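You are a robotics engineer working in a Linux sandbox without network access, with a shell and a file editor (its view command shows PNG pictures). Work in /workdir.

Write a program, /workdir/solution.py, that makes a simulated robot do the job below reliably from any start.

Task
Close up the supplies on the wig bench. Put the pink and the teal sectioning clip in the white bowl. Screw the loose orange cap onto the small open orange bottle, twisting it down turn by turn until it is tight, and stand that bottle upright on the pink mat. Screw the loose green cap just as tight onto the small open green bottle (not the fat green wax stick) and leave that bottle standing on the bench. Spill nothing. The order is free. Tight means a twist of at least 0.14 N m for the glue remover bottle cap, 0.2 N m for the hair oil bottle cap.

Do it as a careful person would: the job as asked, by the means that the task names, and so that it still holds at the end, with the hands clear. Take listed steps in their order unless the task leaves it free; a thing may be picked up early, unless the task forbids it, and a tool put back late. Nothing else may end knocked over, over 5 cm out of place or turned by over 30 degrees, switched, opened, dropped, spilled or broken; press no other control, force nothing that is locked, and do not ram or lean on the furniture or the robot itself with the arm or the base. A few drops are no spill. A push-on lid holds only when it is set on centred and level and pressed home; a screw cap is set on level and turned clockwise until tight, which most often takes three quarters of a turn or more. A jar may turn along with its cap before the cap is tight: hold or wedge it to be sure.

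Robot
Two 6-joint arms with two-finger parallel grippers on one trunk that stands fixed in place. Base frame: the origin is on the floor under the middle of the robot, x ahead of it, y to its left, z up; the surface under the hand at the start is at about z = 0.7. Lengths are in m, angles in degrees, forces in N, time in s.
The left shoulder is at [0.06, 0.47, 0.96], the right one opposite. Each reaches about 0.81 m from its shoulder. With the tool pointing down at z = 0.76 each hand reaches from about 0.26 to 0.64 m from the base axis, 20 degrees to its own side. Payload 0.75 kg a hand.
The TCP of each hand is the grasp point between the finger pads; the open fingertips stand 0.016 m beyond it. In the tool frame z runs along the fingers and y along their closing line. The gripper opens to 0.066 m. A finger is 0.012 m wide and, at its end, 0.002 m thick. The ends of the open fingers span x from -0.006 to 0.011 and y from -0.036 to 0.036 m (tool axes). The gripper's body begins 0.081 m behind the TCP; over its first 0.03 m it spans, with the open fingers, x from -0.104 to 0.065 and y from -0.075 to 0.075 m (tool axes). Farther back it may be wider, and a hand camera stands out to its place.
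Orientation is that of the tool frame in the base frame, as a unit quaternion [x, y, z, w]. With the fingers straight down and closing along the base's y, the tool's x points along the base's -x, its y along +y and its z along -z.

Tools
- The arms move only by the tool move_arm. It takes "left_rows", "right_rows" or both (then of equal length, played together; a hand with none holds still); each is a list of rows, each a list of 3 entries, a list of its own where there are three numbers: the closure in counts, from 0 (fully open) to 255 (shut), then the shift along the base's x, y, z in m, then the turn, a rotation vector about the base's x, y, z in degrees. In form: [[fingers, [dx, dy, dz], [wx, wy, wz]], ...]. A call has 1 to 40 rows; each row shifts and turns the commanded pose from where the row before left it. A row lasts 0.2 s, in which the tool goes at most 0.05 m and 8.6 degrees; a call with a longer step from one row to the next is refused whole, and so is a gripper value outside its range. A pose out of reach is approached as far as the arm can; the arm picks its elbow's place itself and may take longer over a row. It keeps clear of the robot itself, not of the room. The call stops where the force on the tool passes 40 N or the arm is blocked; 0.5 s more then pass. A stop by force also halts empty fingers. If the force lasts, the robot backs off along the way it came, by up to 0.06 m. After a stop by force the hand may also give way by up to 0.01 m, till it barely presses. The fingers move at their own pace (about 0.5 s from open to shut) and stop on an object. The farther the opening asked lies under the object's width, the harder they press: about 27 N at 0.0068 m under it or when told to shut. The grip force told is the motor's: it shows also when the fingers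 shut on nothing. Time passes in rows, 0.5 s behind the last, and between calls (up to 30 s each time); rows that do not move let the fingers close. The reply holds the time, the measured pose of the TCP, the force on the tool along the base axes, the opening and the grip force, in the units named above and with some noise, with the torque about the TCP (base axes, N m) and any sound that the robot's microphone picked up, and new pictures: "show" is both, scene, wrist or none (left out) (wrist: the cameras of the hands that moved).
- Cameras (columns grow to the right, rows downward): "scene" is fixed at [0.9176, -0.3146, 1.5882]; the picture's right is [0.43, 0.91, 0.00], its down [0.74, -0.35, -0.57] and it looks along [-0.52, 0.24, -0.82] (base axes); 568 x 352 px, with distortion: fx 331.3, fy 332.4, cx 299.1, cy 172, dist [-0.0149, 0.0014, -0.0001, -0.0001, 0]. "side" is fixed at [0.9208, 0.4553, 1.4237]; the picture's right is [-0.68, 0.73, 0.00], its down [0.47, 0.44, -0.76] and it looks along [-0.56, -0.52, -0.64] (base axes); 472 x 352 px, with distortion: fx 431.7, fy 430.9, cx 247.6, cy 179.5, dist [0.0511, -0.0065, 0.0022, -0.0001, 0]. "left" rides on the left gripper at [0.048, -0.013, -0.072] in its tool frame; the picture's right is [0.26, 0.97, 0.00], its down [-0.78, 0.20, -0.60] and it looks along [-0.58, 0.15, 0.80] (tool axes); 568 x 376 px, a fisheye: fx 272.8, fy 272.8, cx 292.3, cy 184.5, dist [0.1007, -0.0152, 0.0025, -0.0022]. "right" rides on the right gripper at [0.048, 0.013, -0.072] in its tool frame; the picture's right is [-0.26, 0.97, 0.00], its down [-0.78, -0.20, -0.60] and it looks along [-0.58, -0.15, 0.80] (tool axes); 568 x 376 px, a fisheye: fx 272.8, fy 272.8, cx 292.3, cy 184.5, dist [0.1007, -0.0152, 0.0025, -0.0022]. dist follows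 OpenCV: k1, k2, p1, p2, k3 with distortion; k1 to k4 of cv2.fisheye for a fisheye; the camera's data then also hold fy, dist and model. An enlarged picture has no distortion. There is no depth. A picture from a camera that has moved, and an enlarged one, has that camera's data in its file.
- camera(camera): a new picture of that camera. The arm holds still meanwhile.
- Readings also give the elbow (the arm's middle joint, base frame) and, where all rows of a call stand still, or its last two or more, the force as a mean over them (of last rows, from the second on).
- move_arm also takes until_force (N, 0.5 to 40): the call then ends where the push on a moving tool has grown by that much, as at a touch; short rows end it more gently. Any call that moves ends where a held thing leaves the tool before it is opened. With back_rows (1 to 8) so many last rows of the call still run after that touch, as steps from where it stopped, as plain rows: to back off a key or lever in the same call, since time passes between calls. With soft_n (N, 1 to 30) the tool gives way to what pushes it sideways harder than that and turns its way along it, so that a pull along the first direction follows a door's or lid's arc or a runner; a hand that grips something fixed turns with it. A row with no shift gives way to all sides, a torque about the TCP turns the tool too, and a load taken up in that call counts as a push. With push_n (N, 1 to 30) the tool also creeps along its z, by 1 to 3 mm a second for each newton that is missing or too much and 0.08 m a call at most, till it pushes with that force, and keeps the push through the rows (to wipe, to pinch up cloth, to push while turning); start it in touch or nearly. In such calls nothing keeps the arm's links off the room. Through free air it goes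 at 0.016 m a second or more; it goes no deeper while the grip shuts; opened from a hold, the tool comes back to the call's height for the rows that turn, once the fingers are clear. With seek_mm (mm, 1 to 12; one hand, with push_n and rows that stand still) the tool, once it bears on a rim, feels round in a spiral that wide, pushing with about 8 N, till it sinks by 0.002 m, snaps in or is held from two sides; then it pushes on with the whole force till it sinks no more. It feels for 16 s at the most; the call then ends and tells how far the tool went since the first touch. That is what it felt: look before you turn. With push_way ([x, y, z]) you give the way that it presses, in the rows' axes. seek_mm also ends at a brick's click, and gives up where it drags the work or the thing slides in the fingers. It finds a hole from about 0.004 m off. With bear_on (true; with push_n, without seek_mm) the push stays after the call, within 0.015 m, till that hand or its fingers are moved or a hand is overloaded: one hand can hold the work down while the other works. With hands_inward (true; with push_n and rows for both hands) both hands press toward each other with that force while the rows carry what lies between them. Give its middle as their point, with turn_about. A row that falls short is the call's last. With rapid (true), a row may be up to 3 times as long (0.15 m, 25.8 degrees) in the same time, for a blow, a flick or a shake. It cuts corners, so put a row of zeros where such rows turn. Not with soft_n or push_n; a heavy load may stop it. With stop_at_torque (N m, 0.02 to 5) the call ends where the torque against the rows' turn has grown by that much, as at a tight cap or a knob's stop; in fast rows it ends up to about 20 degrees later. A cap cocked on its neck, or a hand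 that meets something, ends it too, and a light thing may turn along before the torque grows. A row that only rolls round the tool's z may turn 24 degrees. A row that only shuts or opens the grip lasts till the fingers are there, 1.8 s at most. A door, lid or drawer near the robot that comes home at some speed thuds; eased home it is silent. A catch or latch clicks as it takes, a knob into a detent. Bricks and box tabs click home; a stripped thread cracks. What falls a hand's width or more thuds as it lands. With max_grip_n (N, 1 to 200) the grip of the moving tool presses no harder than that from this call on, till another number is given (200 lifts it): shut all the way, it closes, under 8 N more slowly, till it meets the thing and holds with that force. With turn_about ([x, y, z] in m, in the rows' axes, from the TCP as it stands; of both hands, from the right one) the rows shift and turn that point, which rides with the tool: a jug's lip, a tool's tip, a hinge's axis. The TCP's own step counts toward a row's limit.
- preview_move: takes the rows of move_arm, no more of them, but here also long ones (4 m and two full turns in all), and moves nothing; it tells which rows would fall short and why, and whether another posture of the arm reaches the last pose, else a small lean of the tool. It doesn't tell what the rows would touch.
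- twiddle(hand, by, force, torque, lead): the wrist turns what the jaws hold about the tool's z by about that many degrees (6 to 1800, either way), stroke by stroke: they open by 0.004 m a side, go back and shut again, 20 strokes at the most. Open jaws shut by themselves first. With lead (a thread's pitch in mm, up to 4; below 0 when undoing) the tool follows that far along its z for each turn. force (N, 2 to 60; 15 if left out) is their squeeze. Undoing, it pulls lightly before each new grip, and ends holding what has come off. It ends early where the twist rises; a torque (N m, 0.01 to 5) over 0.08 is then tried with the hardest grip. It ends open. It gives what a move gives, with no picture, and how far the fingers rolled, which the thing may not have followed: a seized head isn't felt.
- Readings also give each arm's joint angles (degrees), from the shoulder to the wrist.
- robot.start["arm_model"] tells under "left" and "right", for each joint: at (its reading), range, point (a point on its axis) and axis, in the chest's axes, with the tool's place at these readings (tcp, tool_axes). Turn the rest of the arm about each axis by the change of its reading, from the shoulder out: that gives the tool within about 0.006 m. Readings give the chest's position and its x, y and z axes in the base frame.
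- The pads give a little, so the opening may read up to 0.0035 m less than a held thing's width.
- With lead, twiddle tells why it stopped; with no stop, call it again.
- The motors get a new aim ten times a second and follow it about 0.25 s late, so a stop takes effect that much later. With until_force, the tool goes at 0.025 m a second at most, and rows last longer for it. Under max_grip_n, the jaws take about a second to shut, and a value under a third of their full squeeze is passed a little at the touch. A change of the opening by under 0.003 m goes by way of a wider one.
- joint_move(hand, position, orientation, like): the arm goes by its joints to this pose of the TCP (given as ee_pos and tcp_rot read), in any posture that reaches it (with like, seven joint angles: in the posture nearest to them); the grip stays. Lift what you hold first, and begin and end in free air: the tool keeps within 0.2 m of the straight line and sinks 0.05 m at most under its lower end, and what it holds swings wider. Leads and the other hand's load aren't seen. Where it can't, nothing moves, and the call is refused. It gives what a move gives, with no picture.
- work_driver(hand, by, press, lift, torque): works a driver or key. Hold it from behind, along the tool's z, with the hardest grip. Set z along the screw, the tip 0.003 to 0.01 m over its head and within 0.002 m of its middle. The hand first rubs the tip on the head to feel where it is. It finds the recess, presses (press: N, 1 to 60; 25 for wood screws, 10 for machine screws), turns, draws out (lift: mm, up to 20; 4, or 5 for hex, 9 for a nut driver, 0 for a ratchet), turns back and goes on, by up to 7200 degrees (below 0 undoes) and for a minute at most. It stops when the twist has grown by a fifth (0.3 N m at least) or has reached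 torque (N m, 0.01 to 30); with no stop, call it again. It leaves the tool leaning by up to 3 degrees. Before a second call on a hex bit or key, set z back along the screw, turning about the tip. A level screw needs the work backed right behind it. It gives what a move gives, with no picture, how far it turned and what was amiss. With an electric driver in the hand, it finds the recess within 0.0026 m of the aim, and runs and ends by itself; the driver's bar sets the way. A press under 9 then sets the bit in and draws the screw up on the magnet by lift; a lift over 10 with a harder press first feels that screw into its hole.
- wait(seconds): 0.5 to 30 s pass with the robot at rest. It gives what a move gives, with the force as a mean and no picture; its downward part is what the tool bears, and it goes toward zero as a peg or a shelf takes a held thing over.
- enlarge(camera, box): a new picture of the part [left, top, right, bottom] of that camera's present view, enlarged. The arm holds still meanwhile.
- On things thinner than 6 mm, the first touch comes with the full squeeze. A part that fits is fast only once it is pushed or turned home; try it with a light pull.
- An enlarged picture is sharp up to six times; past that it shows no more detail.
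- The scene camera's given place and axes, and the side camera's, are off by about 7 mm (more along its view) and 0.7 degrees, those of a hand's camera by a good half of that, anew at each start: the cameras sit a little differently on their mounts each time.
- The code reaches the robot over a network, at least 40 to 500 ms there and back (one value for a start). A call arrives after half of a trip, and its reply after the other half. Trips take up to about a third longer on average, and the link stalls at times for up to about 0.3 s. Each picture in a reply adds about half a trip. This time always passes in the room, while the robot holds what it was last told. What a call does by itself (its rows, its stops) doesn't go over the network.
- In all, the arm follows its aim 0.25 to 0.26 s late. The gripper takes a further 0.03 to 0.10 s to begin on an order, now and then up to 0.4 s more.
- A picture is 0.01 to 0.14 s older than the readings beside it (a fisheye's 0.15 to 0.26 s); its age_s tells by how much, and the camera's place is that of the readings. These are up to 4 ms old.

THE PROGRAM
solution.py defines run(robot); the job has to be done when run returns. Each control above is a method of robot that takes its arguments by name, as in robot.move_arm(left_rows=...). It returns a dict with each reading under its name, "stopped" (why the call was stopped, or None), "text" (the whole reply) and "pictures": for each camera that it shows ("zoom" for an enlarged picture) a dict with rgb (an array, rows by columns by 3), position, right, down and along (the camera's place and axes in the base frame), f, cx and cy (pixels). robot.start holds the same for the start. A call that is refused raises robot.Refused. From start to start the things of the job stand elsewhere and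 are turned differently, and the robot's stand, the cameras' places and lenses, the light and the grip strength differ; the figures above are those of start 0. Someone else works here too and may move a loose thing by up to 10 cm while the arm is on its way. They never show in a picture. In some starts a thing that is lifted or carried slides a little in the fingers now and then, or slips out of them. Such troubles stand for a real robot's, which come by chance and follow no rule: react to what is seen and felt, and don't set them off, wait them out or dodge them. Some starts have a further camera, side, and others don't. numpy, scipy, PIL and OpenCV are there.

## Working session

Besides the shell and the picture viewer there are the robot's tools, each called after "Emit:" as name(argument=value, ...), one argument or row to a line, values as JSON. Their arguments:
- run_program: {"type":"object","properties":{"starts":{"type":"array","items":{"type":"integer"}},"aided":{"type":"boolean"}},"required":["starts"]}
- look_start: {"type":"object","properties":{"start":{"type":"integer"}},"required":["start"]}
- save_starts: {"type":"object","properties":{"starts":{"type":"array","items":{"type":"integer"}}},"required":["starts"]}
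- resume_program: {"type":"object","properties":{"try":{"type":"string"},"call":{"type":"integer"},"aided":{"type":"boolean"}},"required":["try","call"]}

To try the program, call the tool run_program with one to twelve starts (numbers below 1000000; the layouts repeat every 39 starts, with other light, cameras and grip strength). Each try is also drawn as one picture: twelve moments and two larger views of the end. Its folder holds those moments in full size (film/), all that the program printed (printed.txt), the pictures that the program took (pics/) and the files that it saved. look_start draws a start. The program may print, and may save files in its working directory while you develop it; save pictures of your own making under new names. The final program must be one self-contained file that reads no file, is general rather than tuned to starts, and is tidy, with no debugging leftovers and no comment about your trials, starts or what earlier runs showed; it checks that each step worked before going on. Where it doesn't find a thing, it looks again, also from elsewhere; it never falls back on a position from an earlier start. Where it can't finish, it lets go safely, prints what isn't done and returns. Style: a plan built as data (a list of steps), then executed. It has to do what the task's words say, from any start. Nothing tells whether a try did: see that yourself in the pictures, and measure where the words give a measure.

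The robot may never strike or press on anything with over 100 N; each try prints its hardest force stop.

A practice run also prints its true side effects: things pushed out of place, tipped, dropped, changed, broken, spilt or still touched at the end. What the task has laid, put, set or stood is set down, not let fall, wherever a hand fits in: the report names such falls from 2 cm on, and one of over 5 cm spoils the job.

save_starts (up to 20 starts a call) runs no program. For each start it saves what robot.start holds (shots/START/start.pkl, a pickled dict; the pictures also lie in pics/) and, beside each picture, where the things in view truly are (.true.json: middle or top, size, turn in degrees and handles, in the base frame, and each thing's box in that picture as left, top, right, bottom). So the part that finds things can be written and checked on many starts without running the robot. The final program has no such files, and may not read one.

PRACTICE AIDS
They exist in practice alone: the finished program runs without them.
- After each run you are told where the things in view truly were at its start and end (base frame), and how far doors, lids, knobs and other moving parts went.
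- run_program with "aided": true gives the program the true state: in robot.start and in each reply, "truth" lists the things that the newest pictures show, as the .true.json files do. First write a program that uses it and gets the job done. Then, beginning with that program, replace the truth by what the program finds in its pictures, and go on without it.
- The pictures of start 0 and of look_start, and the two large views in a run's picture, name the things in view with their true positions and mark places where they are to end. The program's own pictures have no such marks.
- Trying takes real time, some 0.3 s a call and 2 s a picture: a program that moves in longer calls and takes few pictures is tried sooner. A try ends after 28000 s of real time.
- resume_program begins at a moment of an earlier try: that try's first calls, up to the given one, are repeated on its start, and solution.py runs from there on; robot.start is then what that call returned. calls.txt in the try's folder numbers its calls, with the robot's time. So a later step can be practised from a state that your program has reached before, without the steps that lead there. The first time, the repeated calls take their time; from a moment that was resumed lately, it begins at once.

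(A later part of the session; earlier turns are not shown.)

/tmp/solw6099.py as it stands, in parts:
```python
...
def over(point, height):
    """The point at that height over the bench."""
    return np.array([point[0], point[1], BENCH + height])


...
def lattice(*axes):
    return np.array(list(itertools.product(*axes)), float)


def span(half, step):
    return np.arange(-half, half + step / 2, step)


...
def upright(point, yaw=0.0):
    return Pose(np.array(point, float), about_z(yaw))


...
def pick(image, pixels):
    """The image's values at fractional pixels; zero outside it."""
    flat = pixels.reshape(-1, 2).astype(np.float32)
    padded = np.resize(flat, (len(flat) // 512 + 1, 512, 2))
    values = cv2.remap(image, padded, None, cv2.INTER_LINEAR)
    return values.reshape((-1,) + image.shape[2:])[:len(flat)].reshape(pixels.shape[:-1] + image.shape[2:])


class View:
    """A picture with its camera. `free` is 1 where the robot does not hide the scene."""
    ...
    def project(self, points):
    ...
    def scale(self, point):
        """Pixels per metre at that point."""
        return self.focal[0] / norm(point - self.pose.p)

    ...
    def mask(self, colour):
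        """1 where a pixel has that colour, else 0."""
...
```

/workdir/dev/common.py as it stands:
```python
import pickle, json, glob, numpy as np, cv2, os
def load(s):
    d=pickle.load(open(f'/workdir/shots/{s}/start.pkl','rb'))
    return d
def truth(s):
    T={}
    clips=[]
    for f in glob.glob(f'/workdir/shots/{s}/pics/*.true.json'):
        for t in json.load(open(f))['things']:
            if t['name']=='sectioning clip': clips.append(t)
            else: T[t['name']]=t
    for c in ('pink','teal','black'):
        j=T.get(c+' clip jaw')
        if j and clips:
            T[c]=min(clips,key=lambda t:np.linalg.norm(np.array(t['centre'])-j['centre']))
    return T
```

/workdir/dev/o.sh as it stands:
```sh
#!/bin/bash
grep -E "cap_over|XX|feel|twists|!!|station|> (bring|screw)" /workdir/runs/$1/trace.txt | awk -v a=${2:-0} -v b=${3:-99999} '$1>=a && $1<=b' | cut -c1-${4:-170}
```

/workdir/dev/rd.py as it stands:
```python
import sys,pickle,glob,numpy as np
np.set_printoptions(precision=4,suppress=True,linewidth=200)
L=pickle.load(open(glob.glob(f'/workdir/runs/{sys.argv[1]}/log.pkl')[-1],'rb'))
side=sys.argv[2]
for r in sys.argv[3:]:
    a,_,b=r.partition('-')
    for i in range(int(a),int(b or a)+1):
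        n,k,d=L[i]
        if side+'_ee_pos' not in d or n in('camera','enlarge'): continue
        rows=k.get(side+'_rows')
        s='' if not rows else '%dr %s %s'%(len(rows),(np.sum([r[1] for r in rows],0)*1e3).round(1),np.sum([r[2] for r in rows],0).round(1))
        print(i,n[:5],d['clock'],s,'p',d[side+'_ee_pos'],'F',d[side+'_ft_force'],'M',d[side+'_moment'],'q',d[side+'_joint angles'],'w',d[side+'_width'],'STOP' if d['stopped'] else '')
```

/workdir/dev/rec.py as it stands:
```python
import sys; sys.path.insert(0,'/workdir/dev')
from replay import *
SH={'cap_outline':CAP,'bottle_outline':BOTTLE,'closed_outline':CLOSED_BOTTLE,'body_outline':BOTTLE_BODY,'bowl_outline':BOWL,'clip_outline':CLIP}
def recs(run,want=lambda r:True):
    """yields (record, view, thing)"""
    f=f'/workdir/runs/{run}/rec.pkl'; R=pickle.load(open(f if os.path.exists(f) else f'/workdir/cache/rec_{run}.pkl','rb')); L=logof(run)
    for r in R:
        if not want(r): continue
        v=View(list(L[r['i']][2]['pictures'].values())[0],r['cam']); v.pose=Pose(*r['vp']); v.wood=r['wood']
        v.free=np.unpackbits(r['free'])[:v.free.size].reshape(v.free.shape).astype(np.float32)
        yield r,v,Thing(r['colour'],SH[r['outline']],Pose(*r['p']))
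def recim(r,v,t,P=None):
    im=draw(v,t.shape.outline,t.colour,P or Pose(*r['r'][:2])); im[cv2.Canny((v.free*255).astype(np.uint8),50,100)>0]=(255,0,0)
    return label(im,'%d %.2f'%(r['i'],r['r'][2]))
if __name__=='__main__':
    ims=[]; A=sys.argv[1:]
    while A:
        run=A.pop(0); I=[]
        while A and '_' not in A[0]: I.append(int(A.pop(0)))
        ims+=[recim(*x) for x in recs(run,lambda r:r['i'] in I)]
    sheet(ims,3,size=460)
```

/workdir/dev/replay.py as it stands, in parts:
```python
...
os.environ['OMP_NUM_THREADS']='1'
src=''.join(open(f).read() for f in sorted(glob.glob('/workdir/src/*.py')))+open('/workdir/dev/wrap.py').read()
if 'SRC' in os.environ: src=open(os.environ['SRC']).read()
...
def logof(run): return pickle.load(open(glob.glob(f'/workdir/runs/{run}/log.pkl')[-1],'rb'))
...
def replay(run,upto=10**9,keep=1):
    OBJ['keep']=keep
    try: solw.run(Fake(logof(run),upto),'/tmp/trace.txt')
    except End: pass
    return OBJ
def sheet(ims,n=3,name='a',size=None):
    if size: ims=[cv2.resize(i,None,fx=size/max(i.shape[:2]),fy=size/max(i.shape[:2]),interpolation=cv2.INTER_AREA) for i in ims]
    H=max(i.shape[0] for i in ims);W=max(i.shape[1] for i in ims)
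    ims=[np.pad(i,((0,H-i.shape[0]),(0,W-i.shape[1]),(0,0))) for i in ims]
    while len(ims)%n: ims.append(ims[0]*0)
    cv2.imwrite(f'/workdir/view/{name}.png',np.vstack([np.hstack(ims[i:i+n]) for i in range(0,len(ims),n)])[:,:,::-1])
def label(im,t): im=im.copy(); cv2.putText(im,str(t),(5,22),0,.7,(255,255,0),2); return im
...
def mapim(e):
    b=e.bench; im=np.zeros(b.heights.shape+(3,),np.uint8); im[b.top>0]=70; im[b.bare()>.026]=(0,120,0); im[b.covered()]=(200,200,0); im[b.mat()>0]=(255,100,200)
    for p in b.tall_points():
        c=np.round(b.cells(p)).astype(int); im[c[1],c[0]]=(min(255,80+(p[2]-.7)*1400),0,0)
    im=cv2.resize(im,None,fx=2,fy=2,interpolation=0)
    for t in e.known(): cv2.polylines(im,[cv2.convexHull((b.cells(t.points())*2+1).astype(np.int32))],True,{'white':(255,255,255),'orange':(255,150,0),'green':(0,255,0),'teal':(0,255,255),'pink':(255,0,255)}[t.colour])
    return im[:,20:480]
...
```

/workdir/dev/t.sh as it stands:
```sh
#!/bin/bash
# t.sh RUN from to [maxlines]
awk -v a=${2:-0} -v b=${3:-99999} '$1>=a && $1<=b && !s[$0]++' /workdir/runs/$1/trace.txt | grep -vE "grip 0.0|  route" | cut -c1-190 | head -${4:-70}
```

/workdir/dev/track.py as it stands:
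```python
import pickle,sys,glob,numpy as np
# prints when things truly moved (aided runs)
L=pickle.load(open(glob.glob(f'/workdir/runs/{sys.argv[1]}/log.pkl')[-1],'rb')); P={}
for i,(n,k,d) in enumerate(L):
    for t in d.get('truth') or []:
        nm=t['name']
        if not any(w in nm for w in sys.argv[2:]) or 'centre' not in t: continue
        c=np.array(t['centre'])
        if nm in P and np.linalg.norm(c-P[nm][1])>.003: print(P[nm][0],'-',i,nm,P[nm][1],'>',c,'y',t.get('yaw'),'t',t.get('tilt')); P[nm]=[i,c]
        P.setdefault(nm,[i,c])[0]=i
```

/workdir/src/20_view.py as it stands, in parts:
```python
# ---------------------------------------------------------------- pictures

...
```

View /workdir/runs/027_start46/film.png

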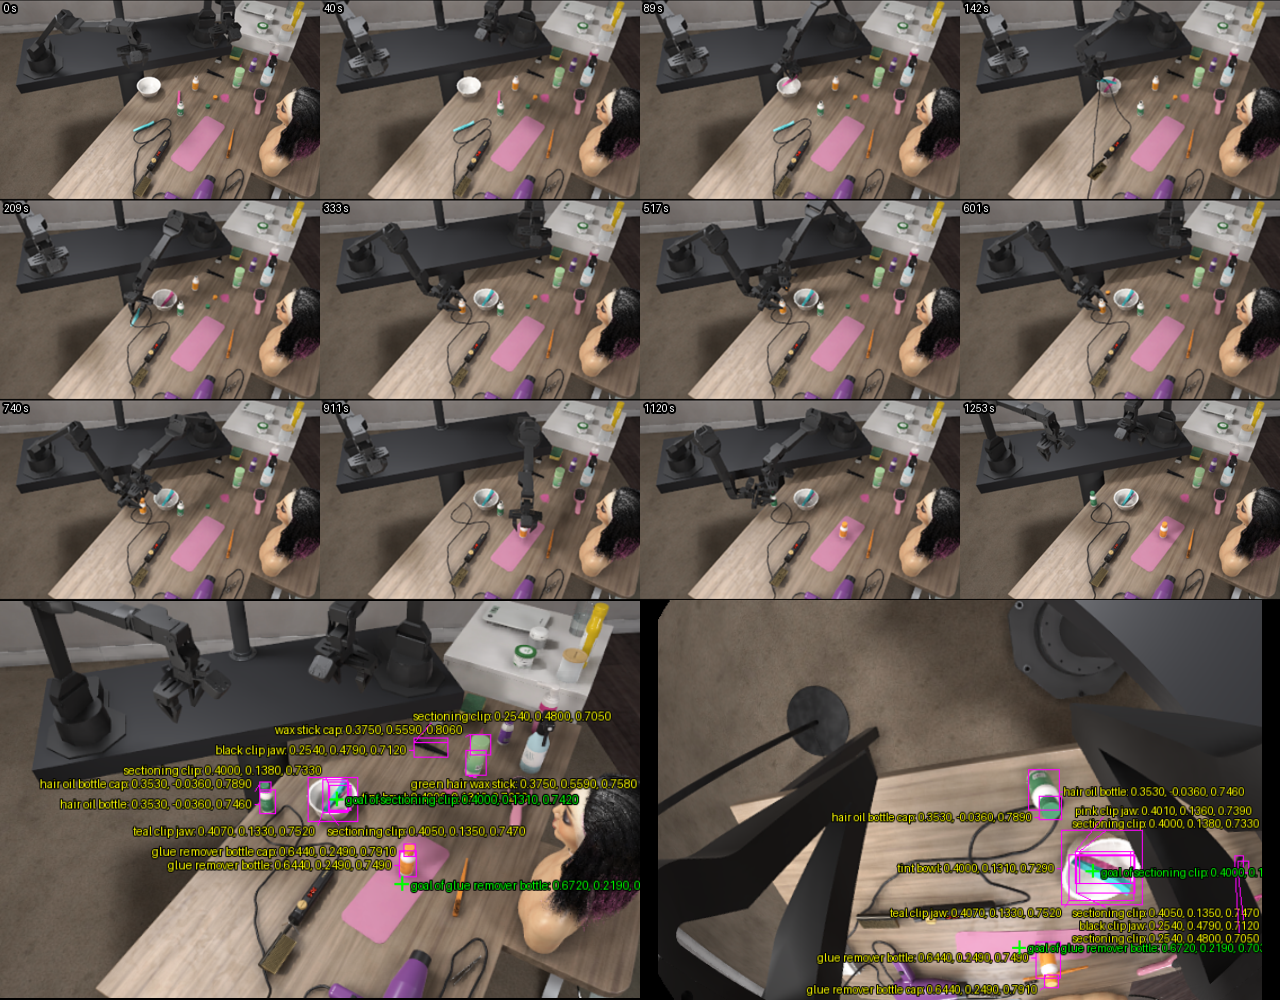

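```bash
cd /workdir && grep -E "teal|snags|grip " runs/027_start46/trace.txt | awk '$1<156' | cut -c1-170; python dev/rec.py 027_start46 $(grep -E "fit.*teal" runs/027_start46/trace.txt | awk '$1<125{print $1}'); python dev/rd.py 027_start46 left 86-92 | cut -c1-220
```

```text
18  fit (0.5100 -0.0240 0.7000 y100 t0) [6] -> [(0.5172 -0.0253 0.6995 y-80 t0) 0.964] right teal clip true [0.518, -0.018, 0.712] yNone tNone 
18  snags_in (0.5172 -0.0253 0.6995 y-80 t0) -> <7>  
19  snags_in (0.3730 0.2016 0.6990 y161 t0) -> []  
19   grip 0.066 -> None left w0.0661 f0.0 
19   grip 0.066 -> None left w0.0661 f0.0 
21   grip 0.066 -> None right w0.0661 f0.0 
21   grip 0.066 -> None right w0.0661 f0.0 
31    fit (0.5172 -0.0253 0.7000 y-80 t0) [6] -> [(0.5148 -0.0259 0.6997 y-82 t0) 0.733] scene teal clip true [0.518, -0.018, 0.712] yNone tNone 
31    snags_in (0.5148 -0.0259 0.6997 y-82 t0) -> <39>  
32    snags_in (0.3703 0.2006 0.6998 y161 t0) -> [-0.04]  
32    grip 0.066 -> None left w0.0661 f0.0 
34    grip 0.066 -> None right w0.0661 f0.0 
40    grip 0.066 -> None right w0.0661 f0.1 
42    grip 0.066 -> None left w0.0661 f0.0 
47    grip 0.032 -> None left w0.0319 f0.0 
55    grip 0 -> None left w0.011 f29.7 
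68    grip 0.032 -> None left w0.0319 f0.2 
72   grip 0.066 -> None left w0.0657 f0.1 
73  > bring teal clip [19] white bowl
73   transfer teal clip [19] [left right] [pink clip] -> [left (0.5148 -0.0259 0.7000 y-82 t0) (-0.0304 0.0000 0.0187 y0 l30)]  
73   > take left teal clip (-0.0304 0.0000 0.0187 y0 l30)
73    grip 0.066 -> None left w0.0657 f0.1 
77    fit (0.5148 -0.0259 0.7000 y-82 t0) [6] -> [(0.5172 -0.0269 0.7004 y-81 t0) 0.961] left teal clip true [0.518, -0.018, 0.712] yNone tNone 
78    grip 0.032 -> None left w0.0319 f0.0 
81    fit (0.5172 -0.0269 0.7000 y-81 t0) [6] -> [(0.5168 -0.0258 0.7008 y-81 t0) 0.964] left teal clip true [0.518, -0.018, 0.712] yNone tNone 
85    fit (0.5168 -0.0258 0.7000 y-81 t0) [6] -> [(0.5172 -0.0256 0.6998 y-81 t0) 0.96] left teal clip true [0.518, -0.018, 0.712] yNone tNone 
86    grip 0 -> None left w0.0122 f30.1 
100    grip 0.032 -> None left w0.0323 f0.1 
104   grip 0.066 -> None left w0.0661 f0.1 
105   shows_inside teal clip -> False true [0.449, -0.047, 0.712] yNone tNone 
105   XX bring teal clip [19] white bowl the teal clip does not show in the white bowl
105   grip 0.066 -> None left w0.0661 f0.1 
105   grip 0.066 -> None left w0.0661 f0.1 
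107   grip 0.066 -> None right w0.0661 f0.0 
117    fit (0.2817 0.0360 0.7000 y60 t0) [6] -> [(0.2817 0.0360 0.7000 y60 t0) 0] left teal clip true [0.449, -0.047, 0.712] yNone tNone 
118    fit (0.2817 0.0360 0.7000 y60 t0) [6] -> [(0.2817 0.0360 0.7000 y60 t0) 0] right teal clip true [0.449, -0.047, 0.712] yNone tNone 
119    fit (0.4410 -0.0570 0.7000 y145 t0) [6] -> [(0.4467 -0.0552 0.6995 y-38 t0) 0.873] scene teal clip true [0.449, -0.047, 0.712] yNone tNone 
119    snags_in (0.4467 -0.0552 0.6995 y-38 t0) -> [0.006 0.008 0.01  0.012 0.02  0.024]  
119  > bring teal clip [19] white bowl
119   transfer teal clip [19] [left right] [pink clip] -> [left (0.4467 -0.0552 0.7000 y-38 t0) (-0.0144 0.0000 0.0187 y0 l30)]  
119   > take left teal clip (-0.0144 0.0000 0.0187 y0 l30)
119    grip 0.066 -> None left w0.0661 f0.0 
123    fit (0.4467 -0.0552 0.7000 y-38 t0) [6] -> [(0.4482 -0.0548 0.7004 y-37 t0) 0.981] left teal clip true [0.449, -0.047, 0.712] yNone tNone 
124    grip 0.032 -> None left w0.0319 f0.2 
127    fit (0.4482 -0.0548 0.7000 y-37 t0) [6] -> [(0.4483 -0.0546 0.6998 y-37 t0) 0.981] left teal clip true [0.449, -0.047, 0.712] yNone tNone 
135    fit (0.4483 -0.0546 0.7000 y-37 t0) [6] -> [(0.4497 -0.0545 0.6987 y-35 t0) 0.981] left teal clip true [0.449, -0.046, 0.712] yNone tNone 
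143    fit (0.4497 -0.0545 0.7000 y-35 t0) [6] -> [(0.4505 -0.0537 0.6988 y-34 t0) 0.981] left teal clip true [0.45, -0.045, 0.712] yNone tNone 
151    fit (0.4505 -0.0537 0.7000 y-34 t0) [6] -> [(0.4506 -0.0538 0.6986 y-34 t0) 0.981] left teal clip true [0.45, -0.045, 0.712] yNone tNone 
152    grip 0 -> None left w0.011 f29.9 
86 move_ 128.2 1r [0. 0. 0.] [0. 0. 0.] p [0.513, 0.0091, 0.7258] F [-8.9, 6.7, 1.2] M [-0.17, -0.27, 0.17] q [39.6, 64.7, 0.0, 52.8, 30.2, 41.5, -64.3] w 0.0122 
87 move_ 131.1 10r [-4.1 53.1 15.7] [-0.3 -0.6  0.3] p [0.504, 0.0624, 0.7285] F [18.2, -13.2, -11.4] M [0.13, 0.26, -0.21] q [35.7, 56.2, 0.0, 70.1, 37.6, 36.2, -76.2] w 0.0118 
88 move_ 134.4 8r [-3.4 -0.5 94.7] [-0.8  0.  -0.5] p [0.5031, 0.0616, 0.8182] F [0.2, -0.5, -10.0] M [-0.19, -0.3, 0.19] q [35.6, 46.1, 0.0, 70.9, 31.9, 44.4, -68.2] w 0.0118 
89 move_ 138.1 13r [-130.4  -23.6  -34.5] [-1.   7.9 69.7] p [0.3815, 0.0375, 0.8148] F [-2.4, 11.7, 1.8] M [-0.35, -0.07, -0.23] q [61.0, 36.1, 0.0, 90.7, -36.2, 37.3, 73.3] w 0.0118 
90 move_ 141.7 13r [-120.2  -22.    -0.5] [ 0.1  3.1 69.7] p [0.2718, 0.0165, 0.8157] F [-0.6, 23.4, 1.6] M [-0.42, -0.33, -0.21] q [73.4, 52.6, 0.0, 57.6, -21.6, 89.0, 133.9] w 0.0122 
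91 move_ 143.2 3r [ -7.2  -1.1 -26.8] [-0.   0.7 -0.8] p [0.2666, 0.0132, 0.7934] F [6.9, -2.4, 5.9] M [0.32, -0.27, 0.08] q [73.9, 54.6, 0.0, 58.0, -21.1, 86.4, 134.5] w 0.0122 
92 move_ 144.3 1r [ 9.  -2.4 15.3] [-1.5 -0.9  0.8] p [0.2674, 0.0139, 0.793] F [3.5, 3.0, -2.4] M [-0.36, -0.09, -0.06] q [73.8, 54.6, 0.0, 58.0, -21.2, 86.4, 134.8] w 0.0122 
```

View /workdir/view/a.png

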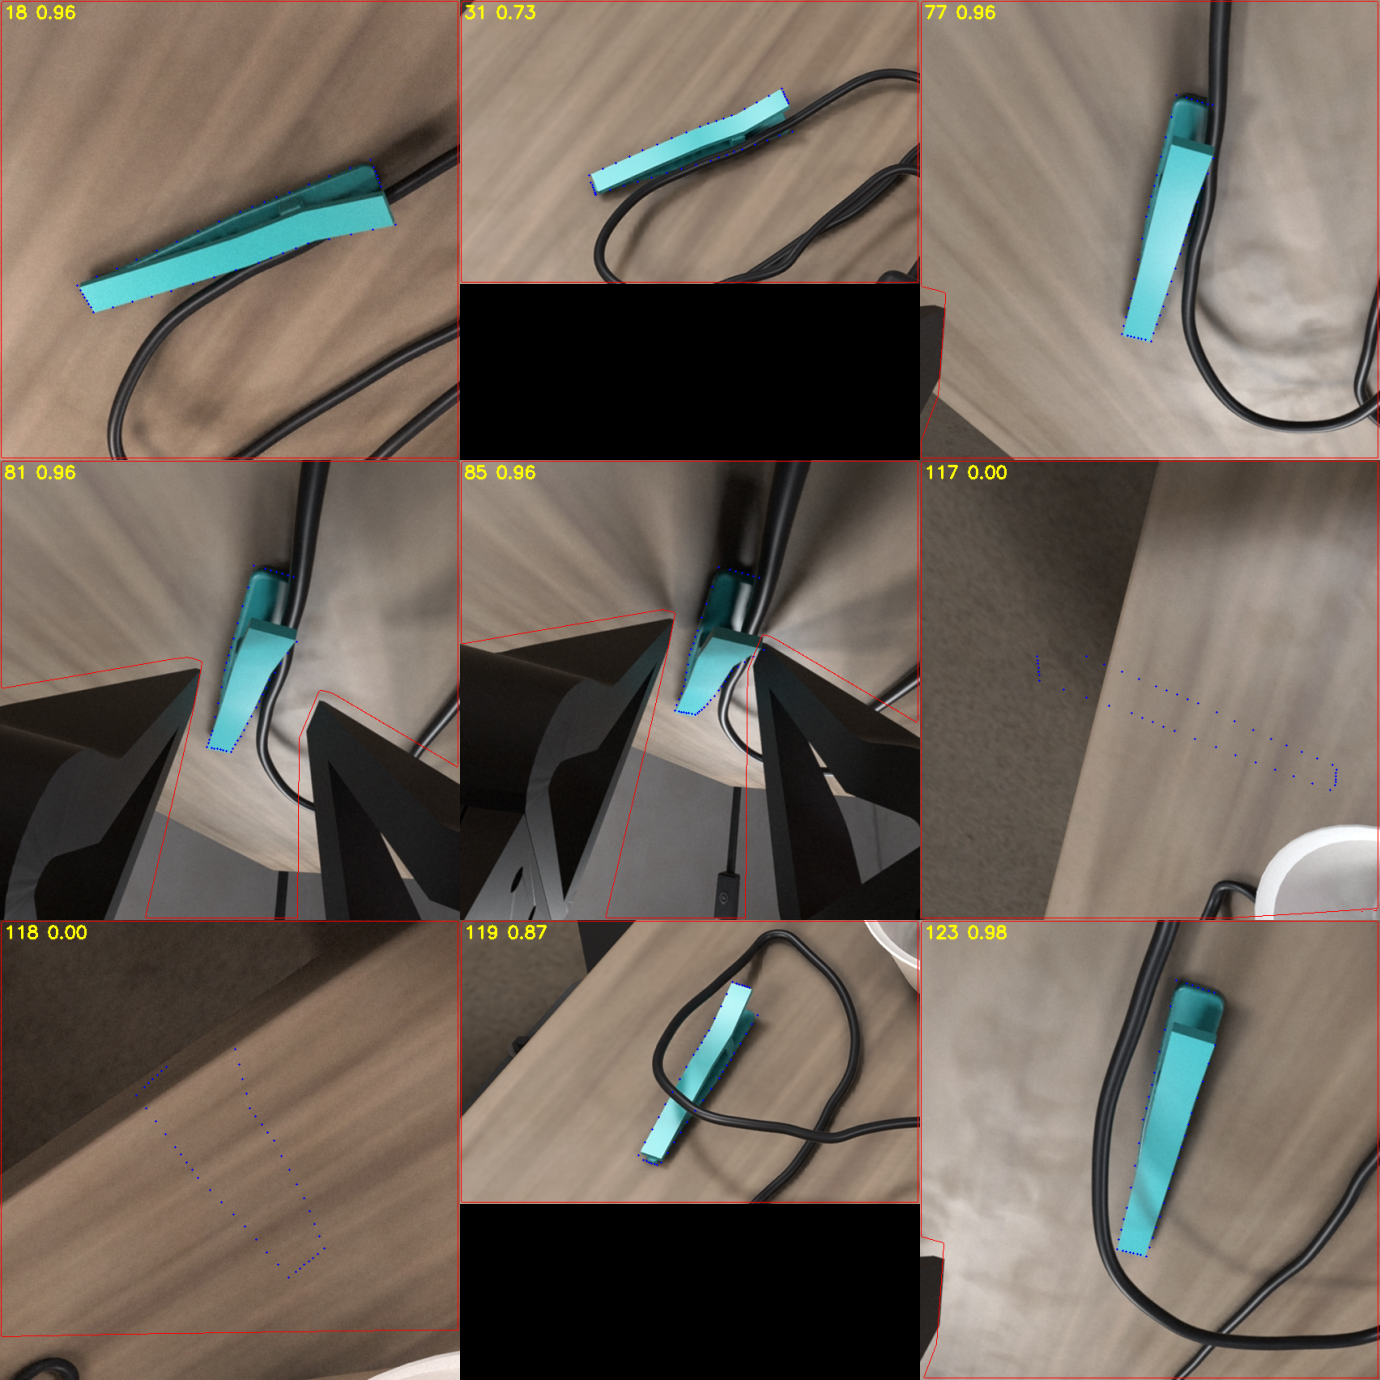

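```bash
cd /workdir && cat > dev/cords.py <<'E'
import sys; sys.path.insert(0,'/workdir/dev')
from replay import *
from common import load,truth
ims=[]
for s in range(39):
    d=load(s); T=truth(s); t=T.get('teal')
    if not t: continue
    P=upright(over(t['centre'],0),t['yaw']); best=[]
    for c,p in d['pictures'].items():
        v=View(p,c); 
        g=lattice(span(.09,.001),span(.09,.001),[.008]); px=v.project(P(g)); 
        tone=pick(v.tones,px); ok=tone[:,0]>4.4
        if ok.sum()<1000: continue
        v.wood=np.median(tone[ok],0); m=pick(v.mask('teal'),px)>.5
        if m.sum()>700 and np.ptp(g[m,0])>.09: best.append((v.scale(P.p),v,g[m].mean(0)))
    if not best: print('none',s); continue
    _,v,c=max(best,key=first)
    g=lattice(span(.05,.0007),span(.085,.0007),[0])[:,[1,0,2]]+c
    im=pick(v.rgb,v.project(P(g))).reshape(len(span(.05,.0007)),-1,3); ims.append(label(im,'%d%s'%(s,v.camera[:2])))
sheet(ims,6)
E
python dev/cords.py
```

```text
(no output)
```

View /workdir/view/a.png

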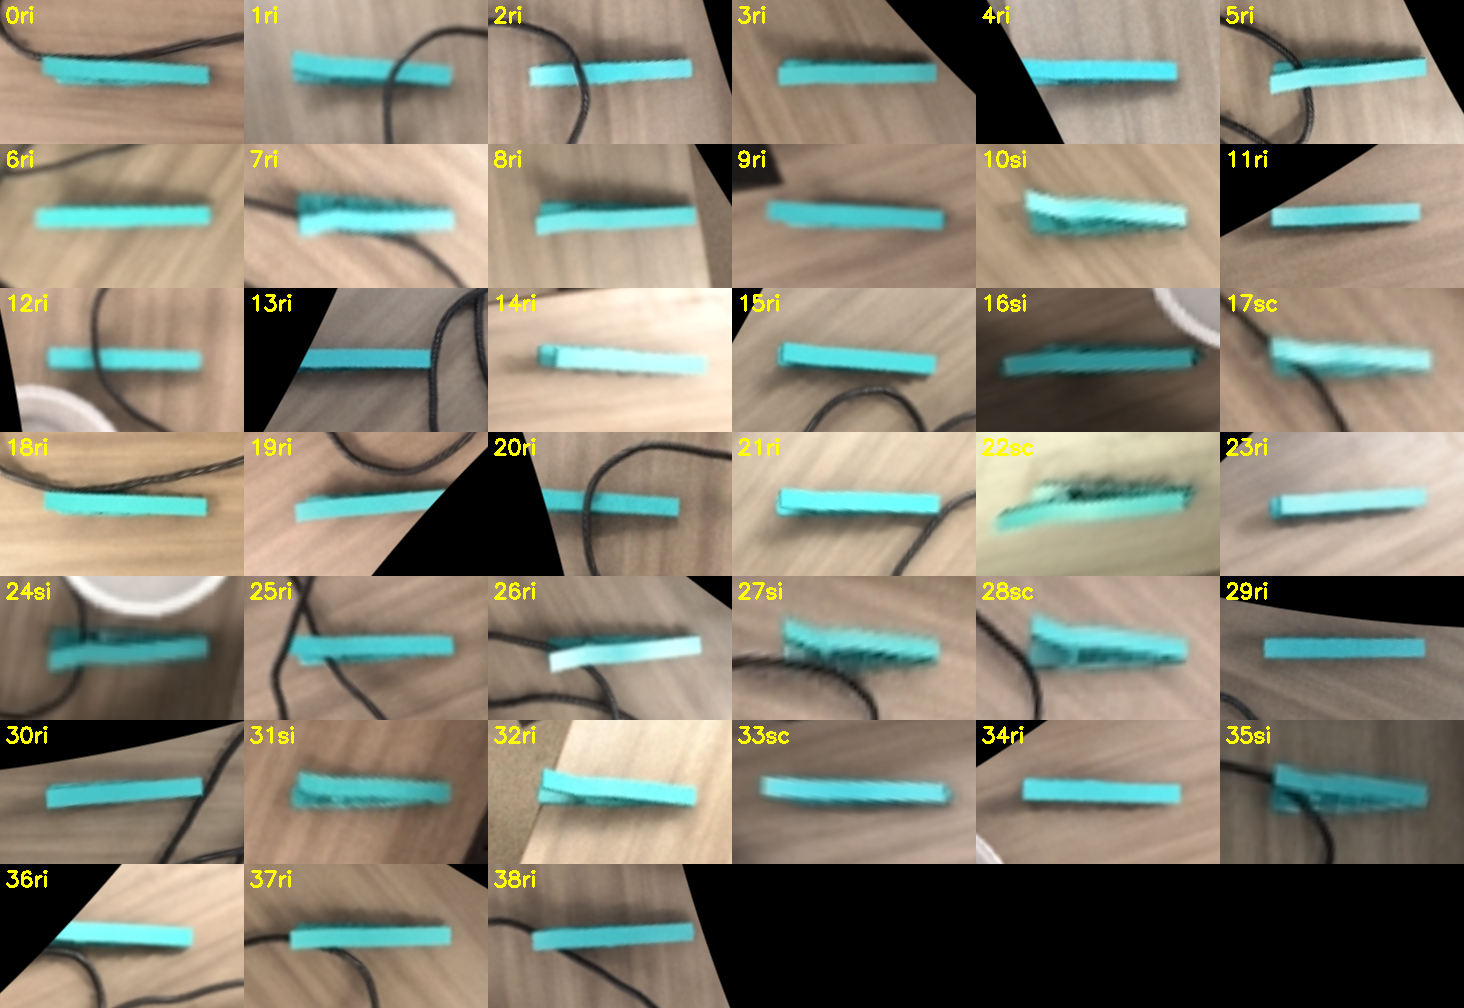

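```bash
cd /workdir && python dev/rec.py 027_start46 248 389; grep -E "^(248|389) " runs/027_start46/trace.txt | cut -c1-170; dev/o.sh 027_start49 0 999 200 | grep -v twists; python dev/track.py 027_start49 "glue remover bottle" | grep -v cap | tail -8
```

```text
248    fit (0.4223 -0.0067 0.7000 y53 t0) [6] -> [(0.4216 -0.0073 0.6992 y53 t0) 1] right orange bottle true [0.417, -0.001, 0.747] y128.0 t1 
248    fit (0.4229 -0.0074 0.8092 y-98 t1) [6] -> [(0.4218 -0.0088 0.8082 y-98 t3) 0.753] right orange cap true [0.418, 0.0, 0.817] y-96.0 t1 
248    cap_over right orange cap -> (-0.0004 -0.0005 0.1090 y-150 t3) true [0.003 0.    0.108] 
389    fit (0.4243 -0.0046 0.7010 y42 t0) [6] -> [(0.4234 -0.0057 0.6999 y42 t0) 0.991] right orange bottle true [0.418, 0.001, 0.747] y128.0 t1 
389    fit (0.4243 -0.0055 0.8103 y-82 t0) [6] -> [(0.4236 -0.0069 0.8096 y-82 t2) 0.831] right orange cap true [0.42, 0.001, 0.82] y-83.0 t0 
389    cap_over right orange cap -> (-0.0001 -0.0007 0.1097 y-125 t2) true [ 0.003 -0.001  0.111] 
33  > bring pink clip [96] white bowl
62  > bring teal clip [19] white bowl
95  > screw_on orange cap orange bottle 0.14
95   station orange bottle orange cap 5.22 (0.2682 -0.0697 0.7000 y103 t0) holder right 5s
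95   station orange bottle orange cap green bottle 5.22 (0.2682 -0.0697 0.7000 y103 t0) holder right 6s
95   > bring orange bottle [[0 (0.2682 -0.0697 0.7000 y103 t0)]]
166    cap_over right orange cap -> (-0.0036 -0.0038 0.1063 y-172 t2) true [-0.003 -0.005  0.106] 
169    cap_over right orange cap -> (-0.0014 -0.0003 0.1100 y-171 t2) true [ 0.001 -0.002  0.11 ] 
177    feel (-5.2 0.7 4.5) (-3.7 1.6 -1.0) (-2.8 -0.6 -1.3) (-2.0 -0.0 -1.3) (0.2 -0.6 -1.1) (1.2 -0.1 -1.3) (1.7 -1.2 -6.2) (2.3 -0.7 -10.5)
315    cap_over right orange cap -> (-0.0003 0.0003 0.0809 y0 t1) true [-0.002 -0.001  0.08 ] 
328  > bring orange bottle [121]
357   XX bring orange bottle [121] the orange bottle does not show where it should be
630  > screw_on green cap green bottle 0.2
630   station green bottle green cap 4.19 (0.2803 -0.0697 0.7000 y91 t0) holder right 6s
630   station green bottle green cap orange bottle 4.19 (0.2803 -0.0697 0.7000 y91 t0) holder right 5s
630   > bring green bottle [[0 (0.2803 -0.0697 0.7000 y91 t0)]]
704    cap_over right green cap -> (0.0008 -0.0027 0.1071 y-159 t2) true [ 0.002 -0.004  0.106] 
713    feel (-5.0 0.1 4.2) (-2.7 1.1 -1.1) (-2.7 0.8 -1.0) (-1.7 0.8 -1.1) (-0.6 -0.4 -1.1) (-0.1 -0.2 -1.1) (0.4 0.0 -1.0) (0.8 0.7 -5.1) (2.5 1.5 -10.4)
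822    cap_over right green cap -> (0.0000 0.0006 0.0804 y-0 t1) true [-0.001 -0.     0.081] 
341 - 342 glue remover bottle [ 0.268 -0.074  0.803] > [ 0.426 -0.159  0.795] y -102.0 t 0
342 - 343 glue remover bottle [ 0.426 -0.159  0.795] > [ 0.585 -0.242  0.795] y -111.0 t 1
343 - 344 glue remover bottle [ 0.585 -0.242  0.795] > [ 0.588 -0.241  0.759] y -111.0 t 0
346 - 347 glue remover bottle [ 0.588 -0.241  0.759] > [ 0.586 -0.242  0.755] y -111.0 t 1
347 - 348 glue remover bottle [ 0.586 -0.242  0.755] > [ 0.588 -0.242  0.758] y -111.0 t 1
348 - 349 glue remover bottle [ 0.588 -0.242  0.758] > [ 0.588 -0.242  0.754] y -111.0 t 1
350 - 351 glue remover bottle [ 0.588 -0.242  0.754] > [ 0.588 -0.242  0.757] y -111.0 t 1
351 - 352 glue remover bottle [ 0.588 -0.242  0.757] > [ 0.546 -0.217  0.729] y -94.0 t 76
```

View /workdir/view/a.png

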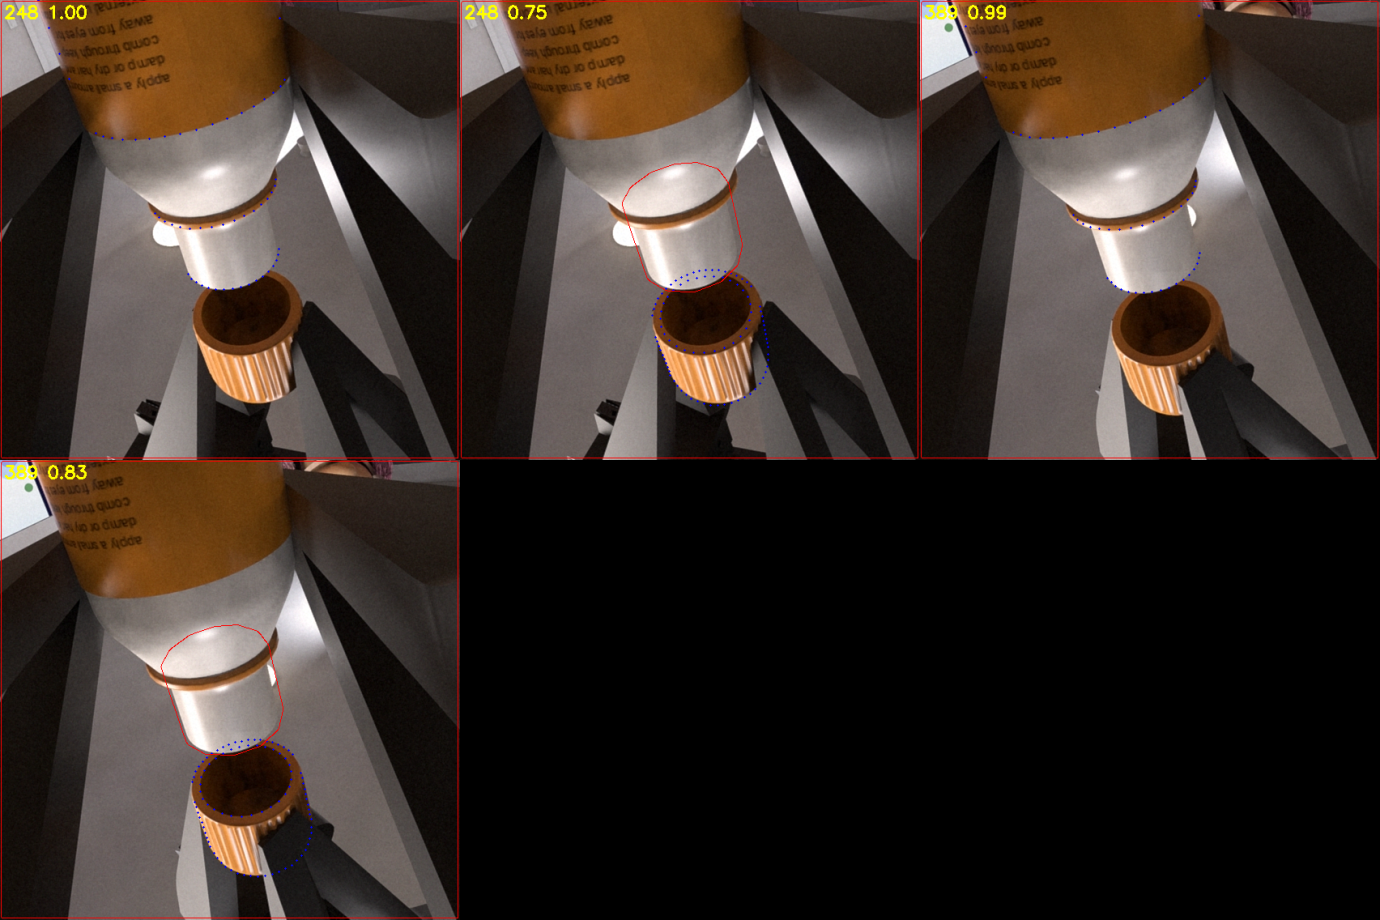

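```bash
cd /workdir && cat > /tmp/m.py <<'E'
import sys; sys.path.insert(0,'/workdir/dev')
from replay import *
O=replay('027_start49',329); W=O['Worker']
for a in W.arms: a.link.robot=None
pickle.dump(W,open('/tmp/W49.pkl','wb'))
L=logof('027_start49'); b=O['Eyes'].bench
v=b.votes; im=np.dstack([v['cord'],v['pink'],v['plain']])/(v['all'][...,None]+1e-9); im=cv2.resize((im*255).astype(np.uint8),None,fx=2,fy=2,interpolation=0)[:,20:480]
sheet([mapim(O['Eyes']),im,list(L[346][2]['pictures'].values())[0]['rgb'],L[0][2]['pictures']['scene']['rgb']],2,size=700)
E
python /tmp/m.py; dev/t.sh 027_start49 340 358 | cut -c1-200
```

```text
340    grip 0 -> None right w0.0321 f30.6 
340   > put right [121] None
340    > carry right [121] []
346     fit (0.5951 -0.2355 0.7230 y24 t1) [6] -> [(0.5952 -0.2360 0.7149 y24 t1) 0.973] right orange bottle true [0.588, -0.241, 0.759] y-111.0 t0 
348    settle (0.5954 -0.2361 0.7709 y23 l-0) 0.002 0.04 -> None right e[1.6 0.6 2.5] 0.1 
350    lower right (0.5922 -0.2377 0.7030 y24 t0) -> None at (0.5949 -0.2365 0.7099 y24 t1) F[ 2.3  2.4 11.6] true [0.588, -0.242, 0.754] y-111.0 t1 
357   fit (0.5922 -0.2377 0.7030 y24 t0) [6] -> [(0.5922 -0.2377 0.7030 y24 t0) 0] right orange bottle true [0.546, -0.217, 0.729] y-94.0 t76 
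357   XX bring orange bottle [121] the orange bottle does not show where it should be
357  > start_over
```

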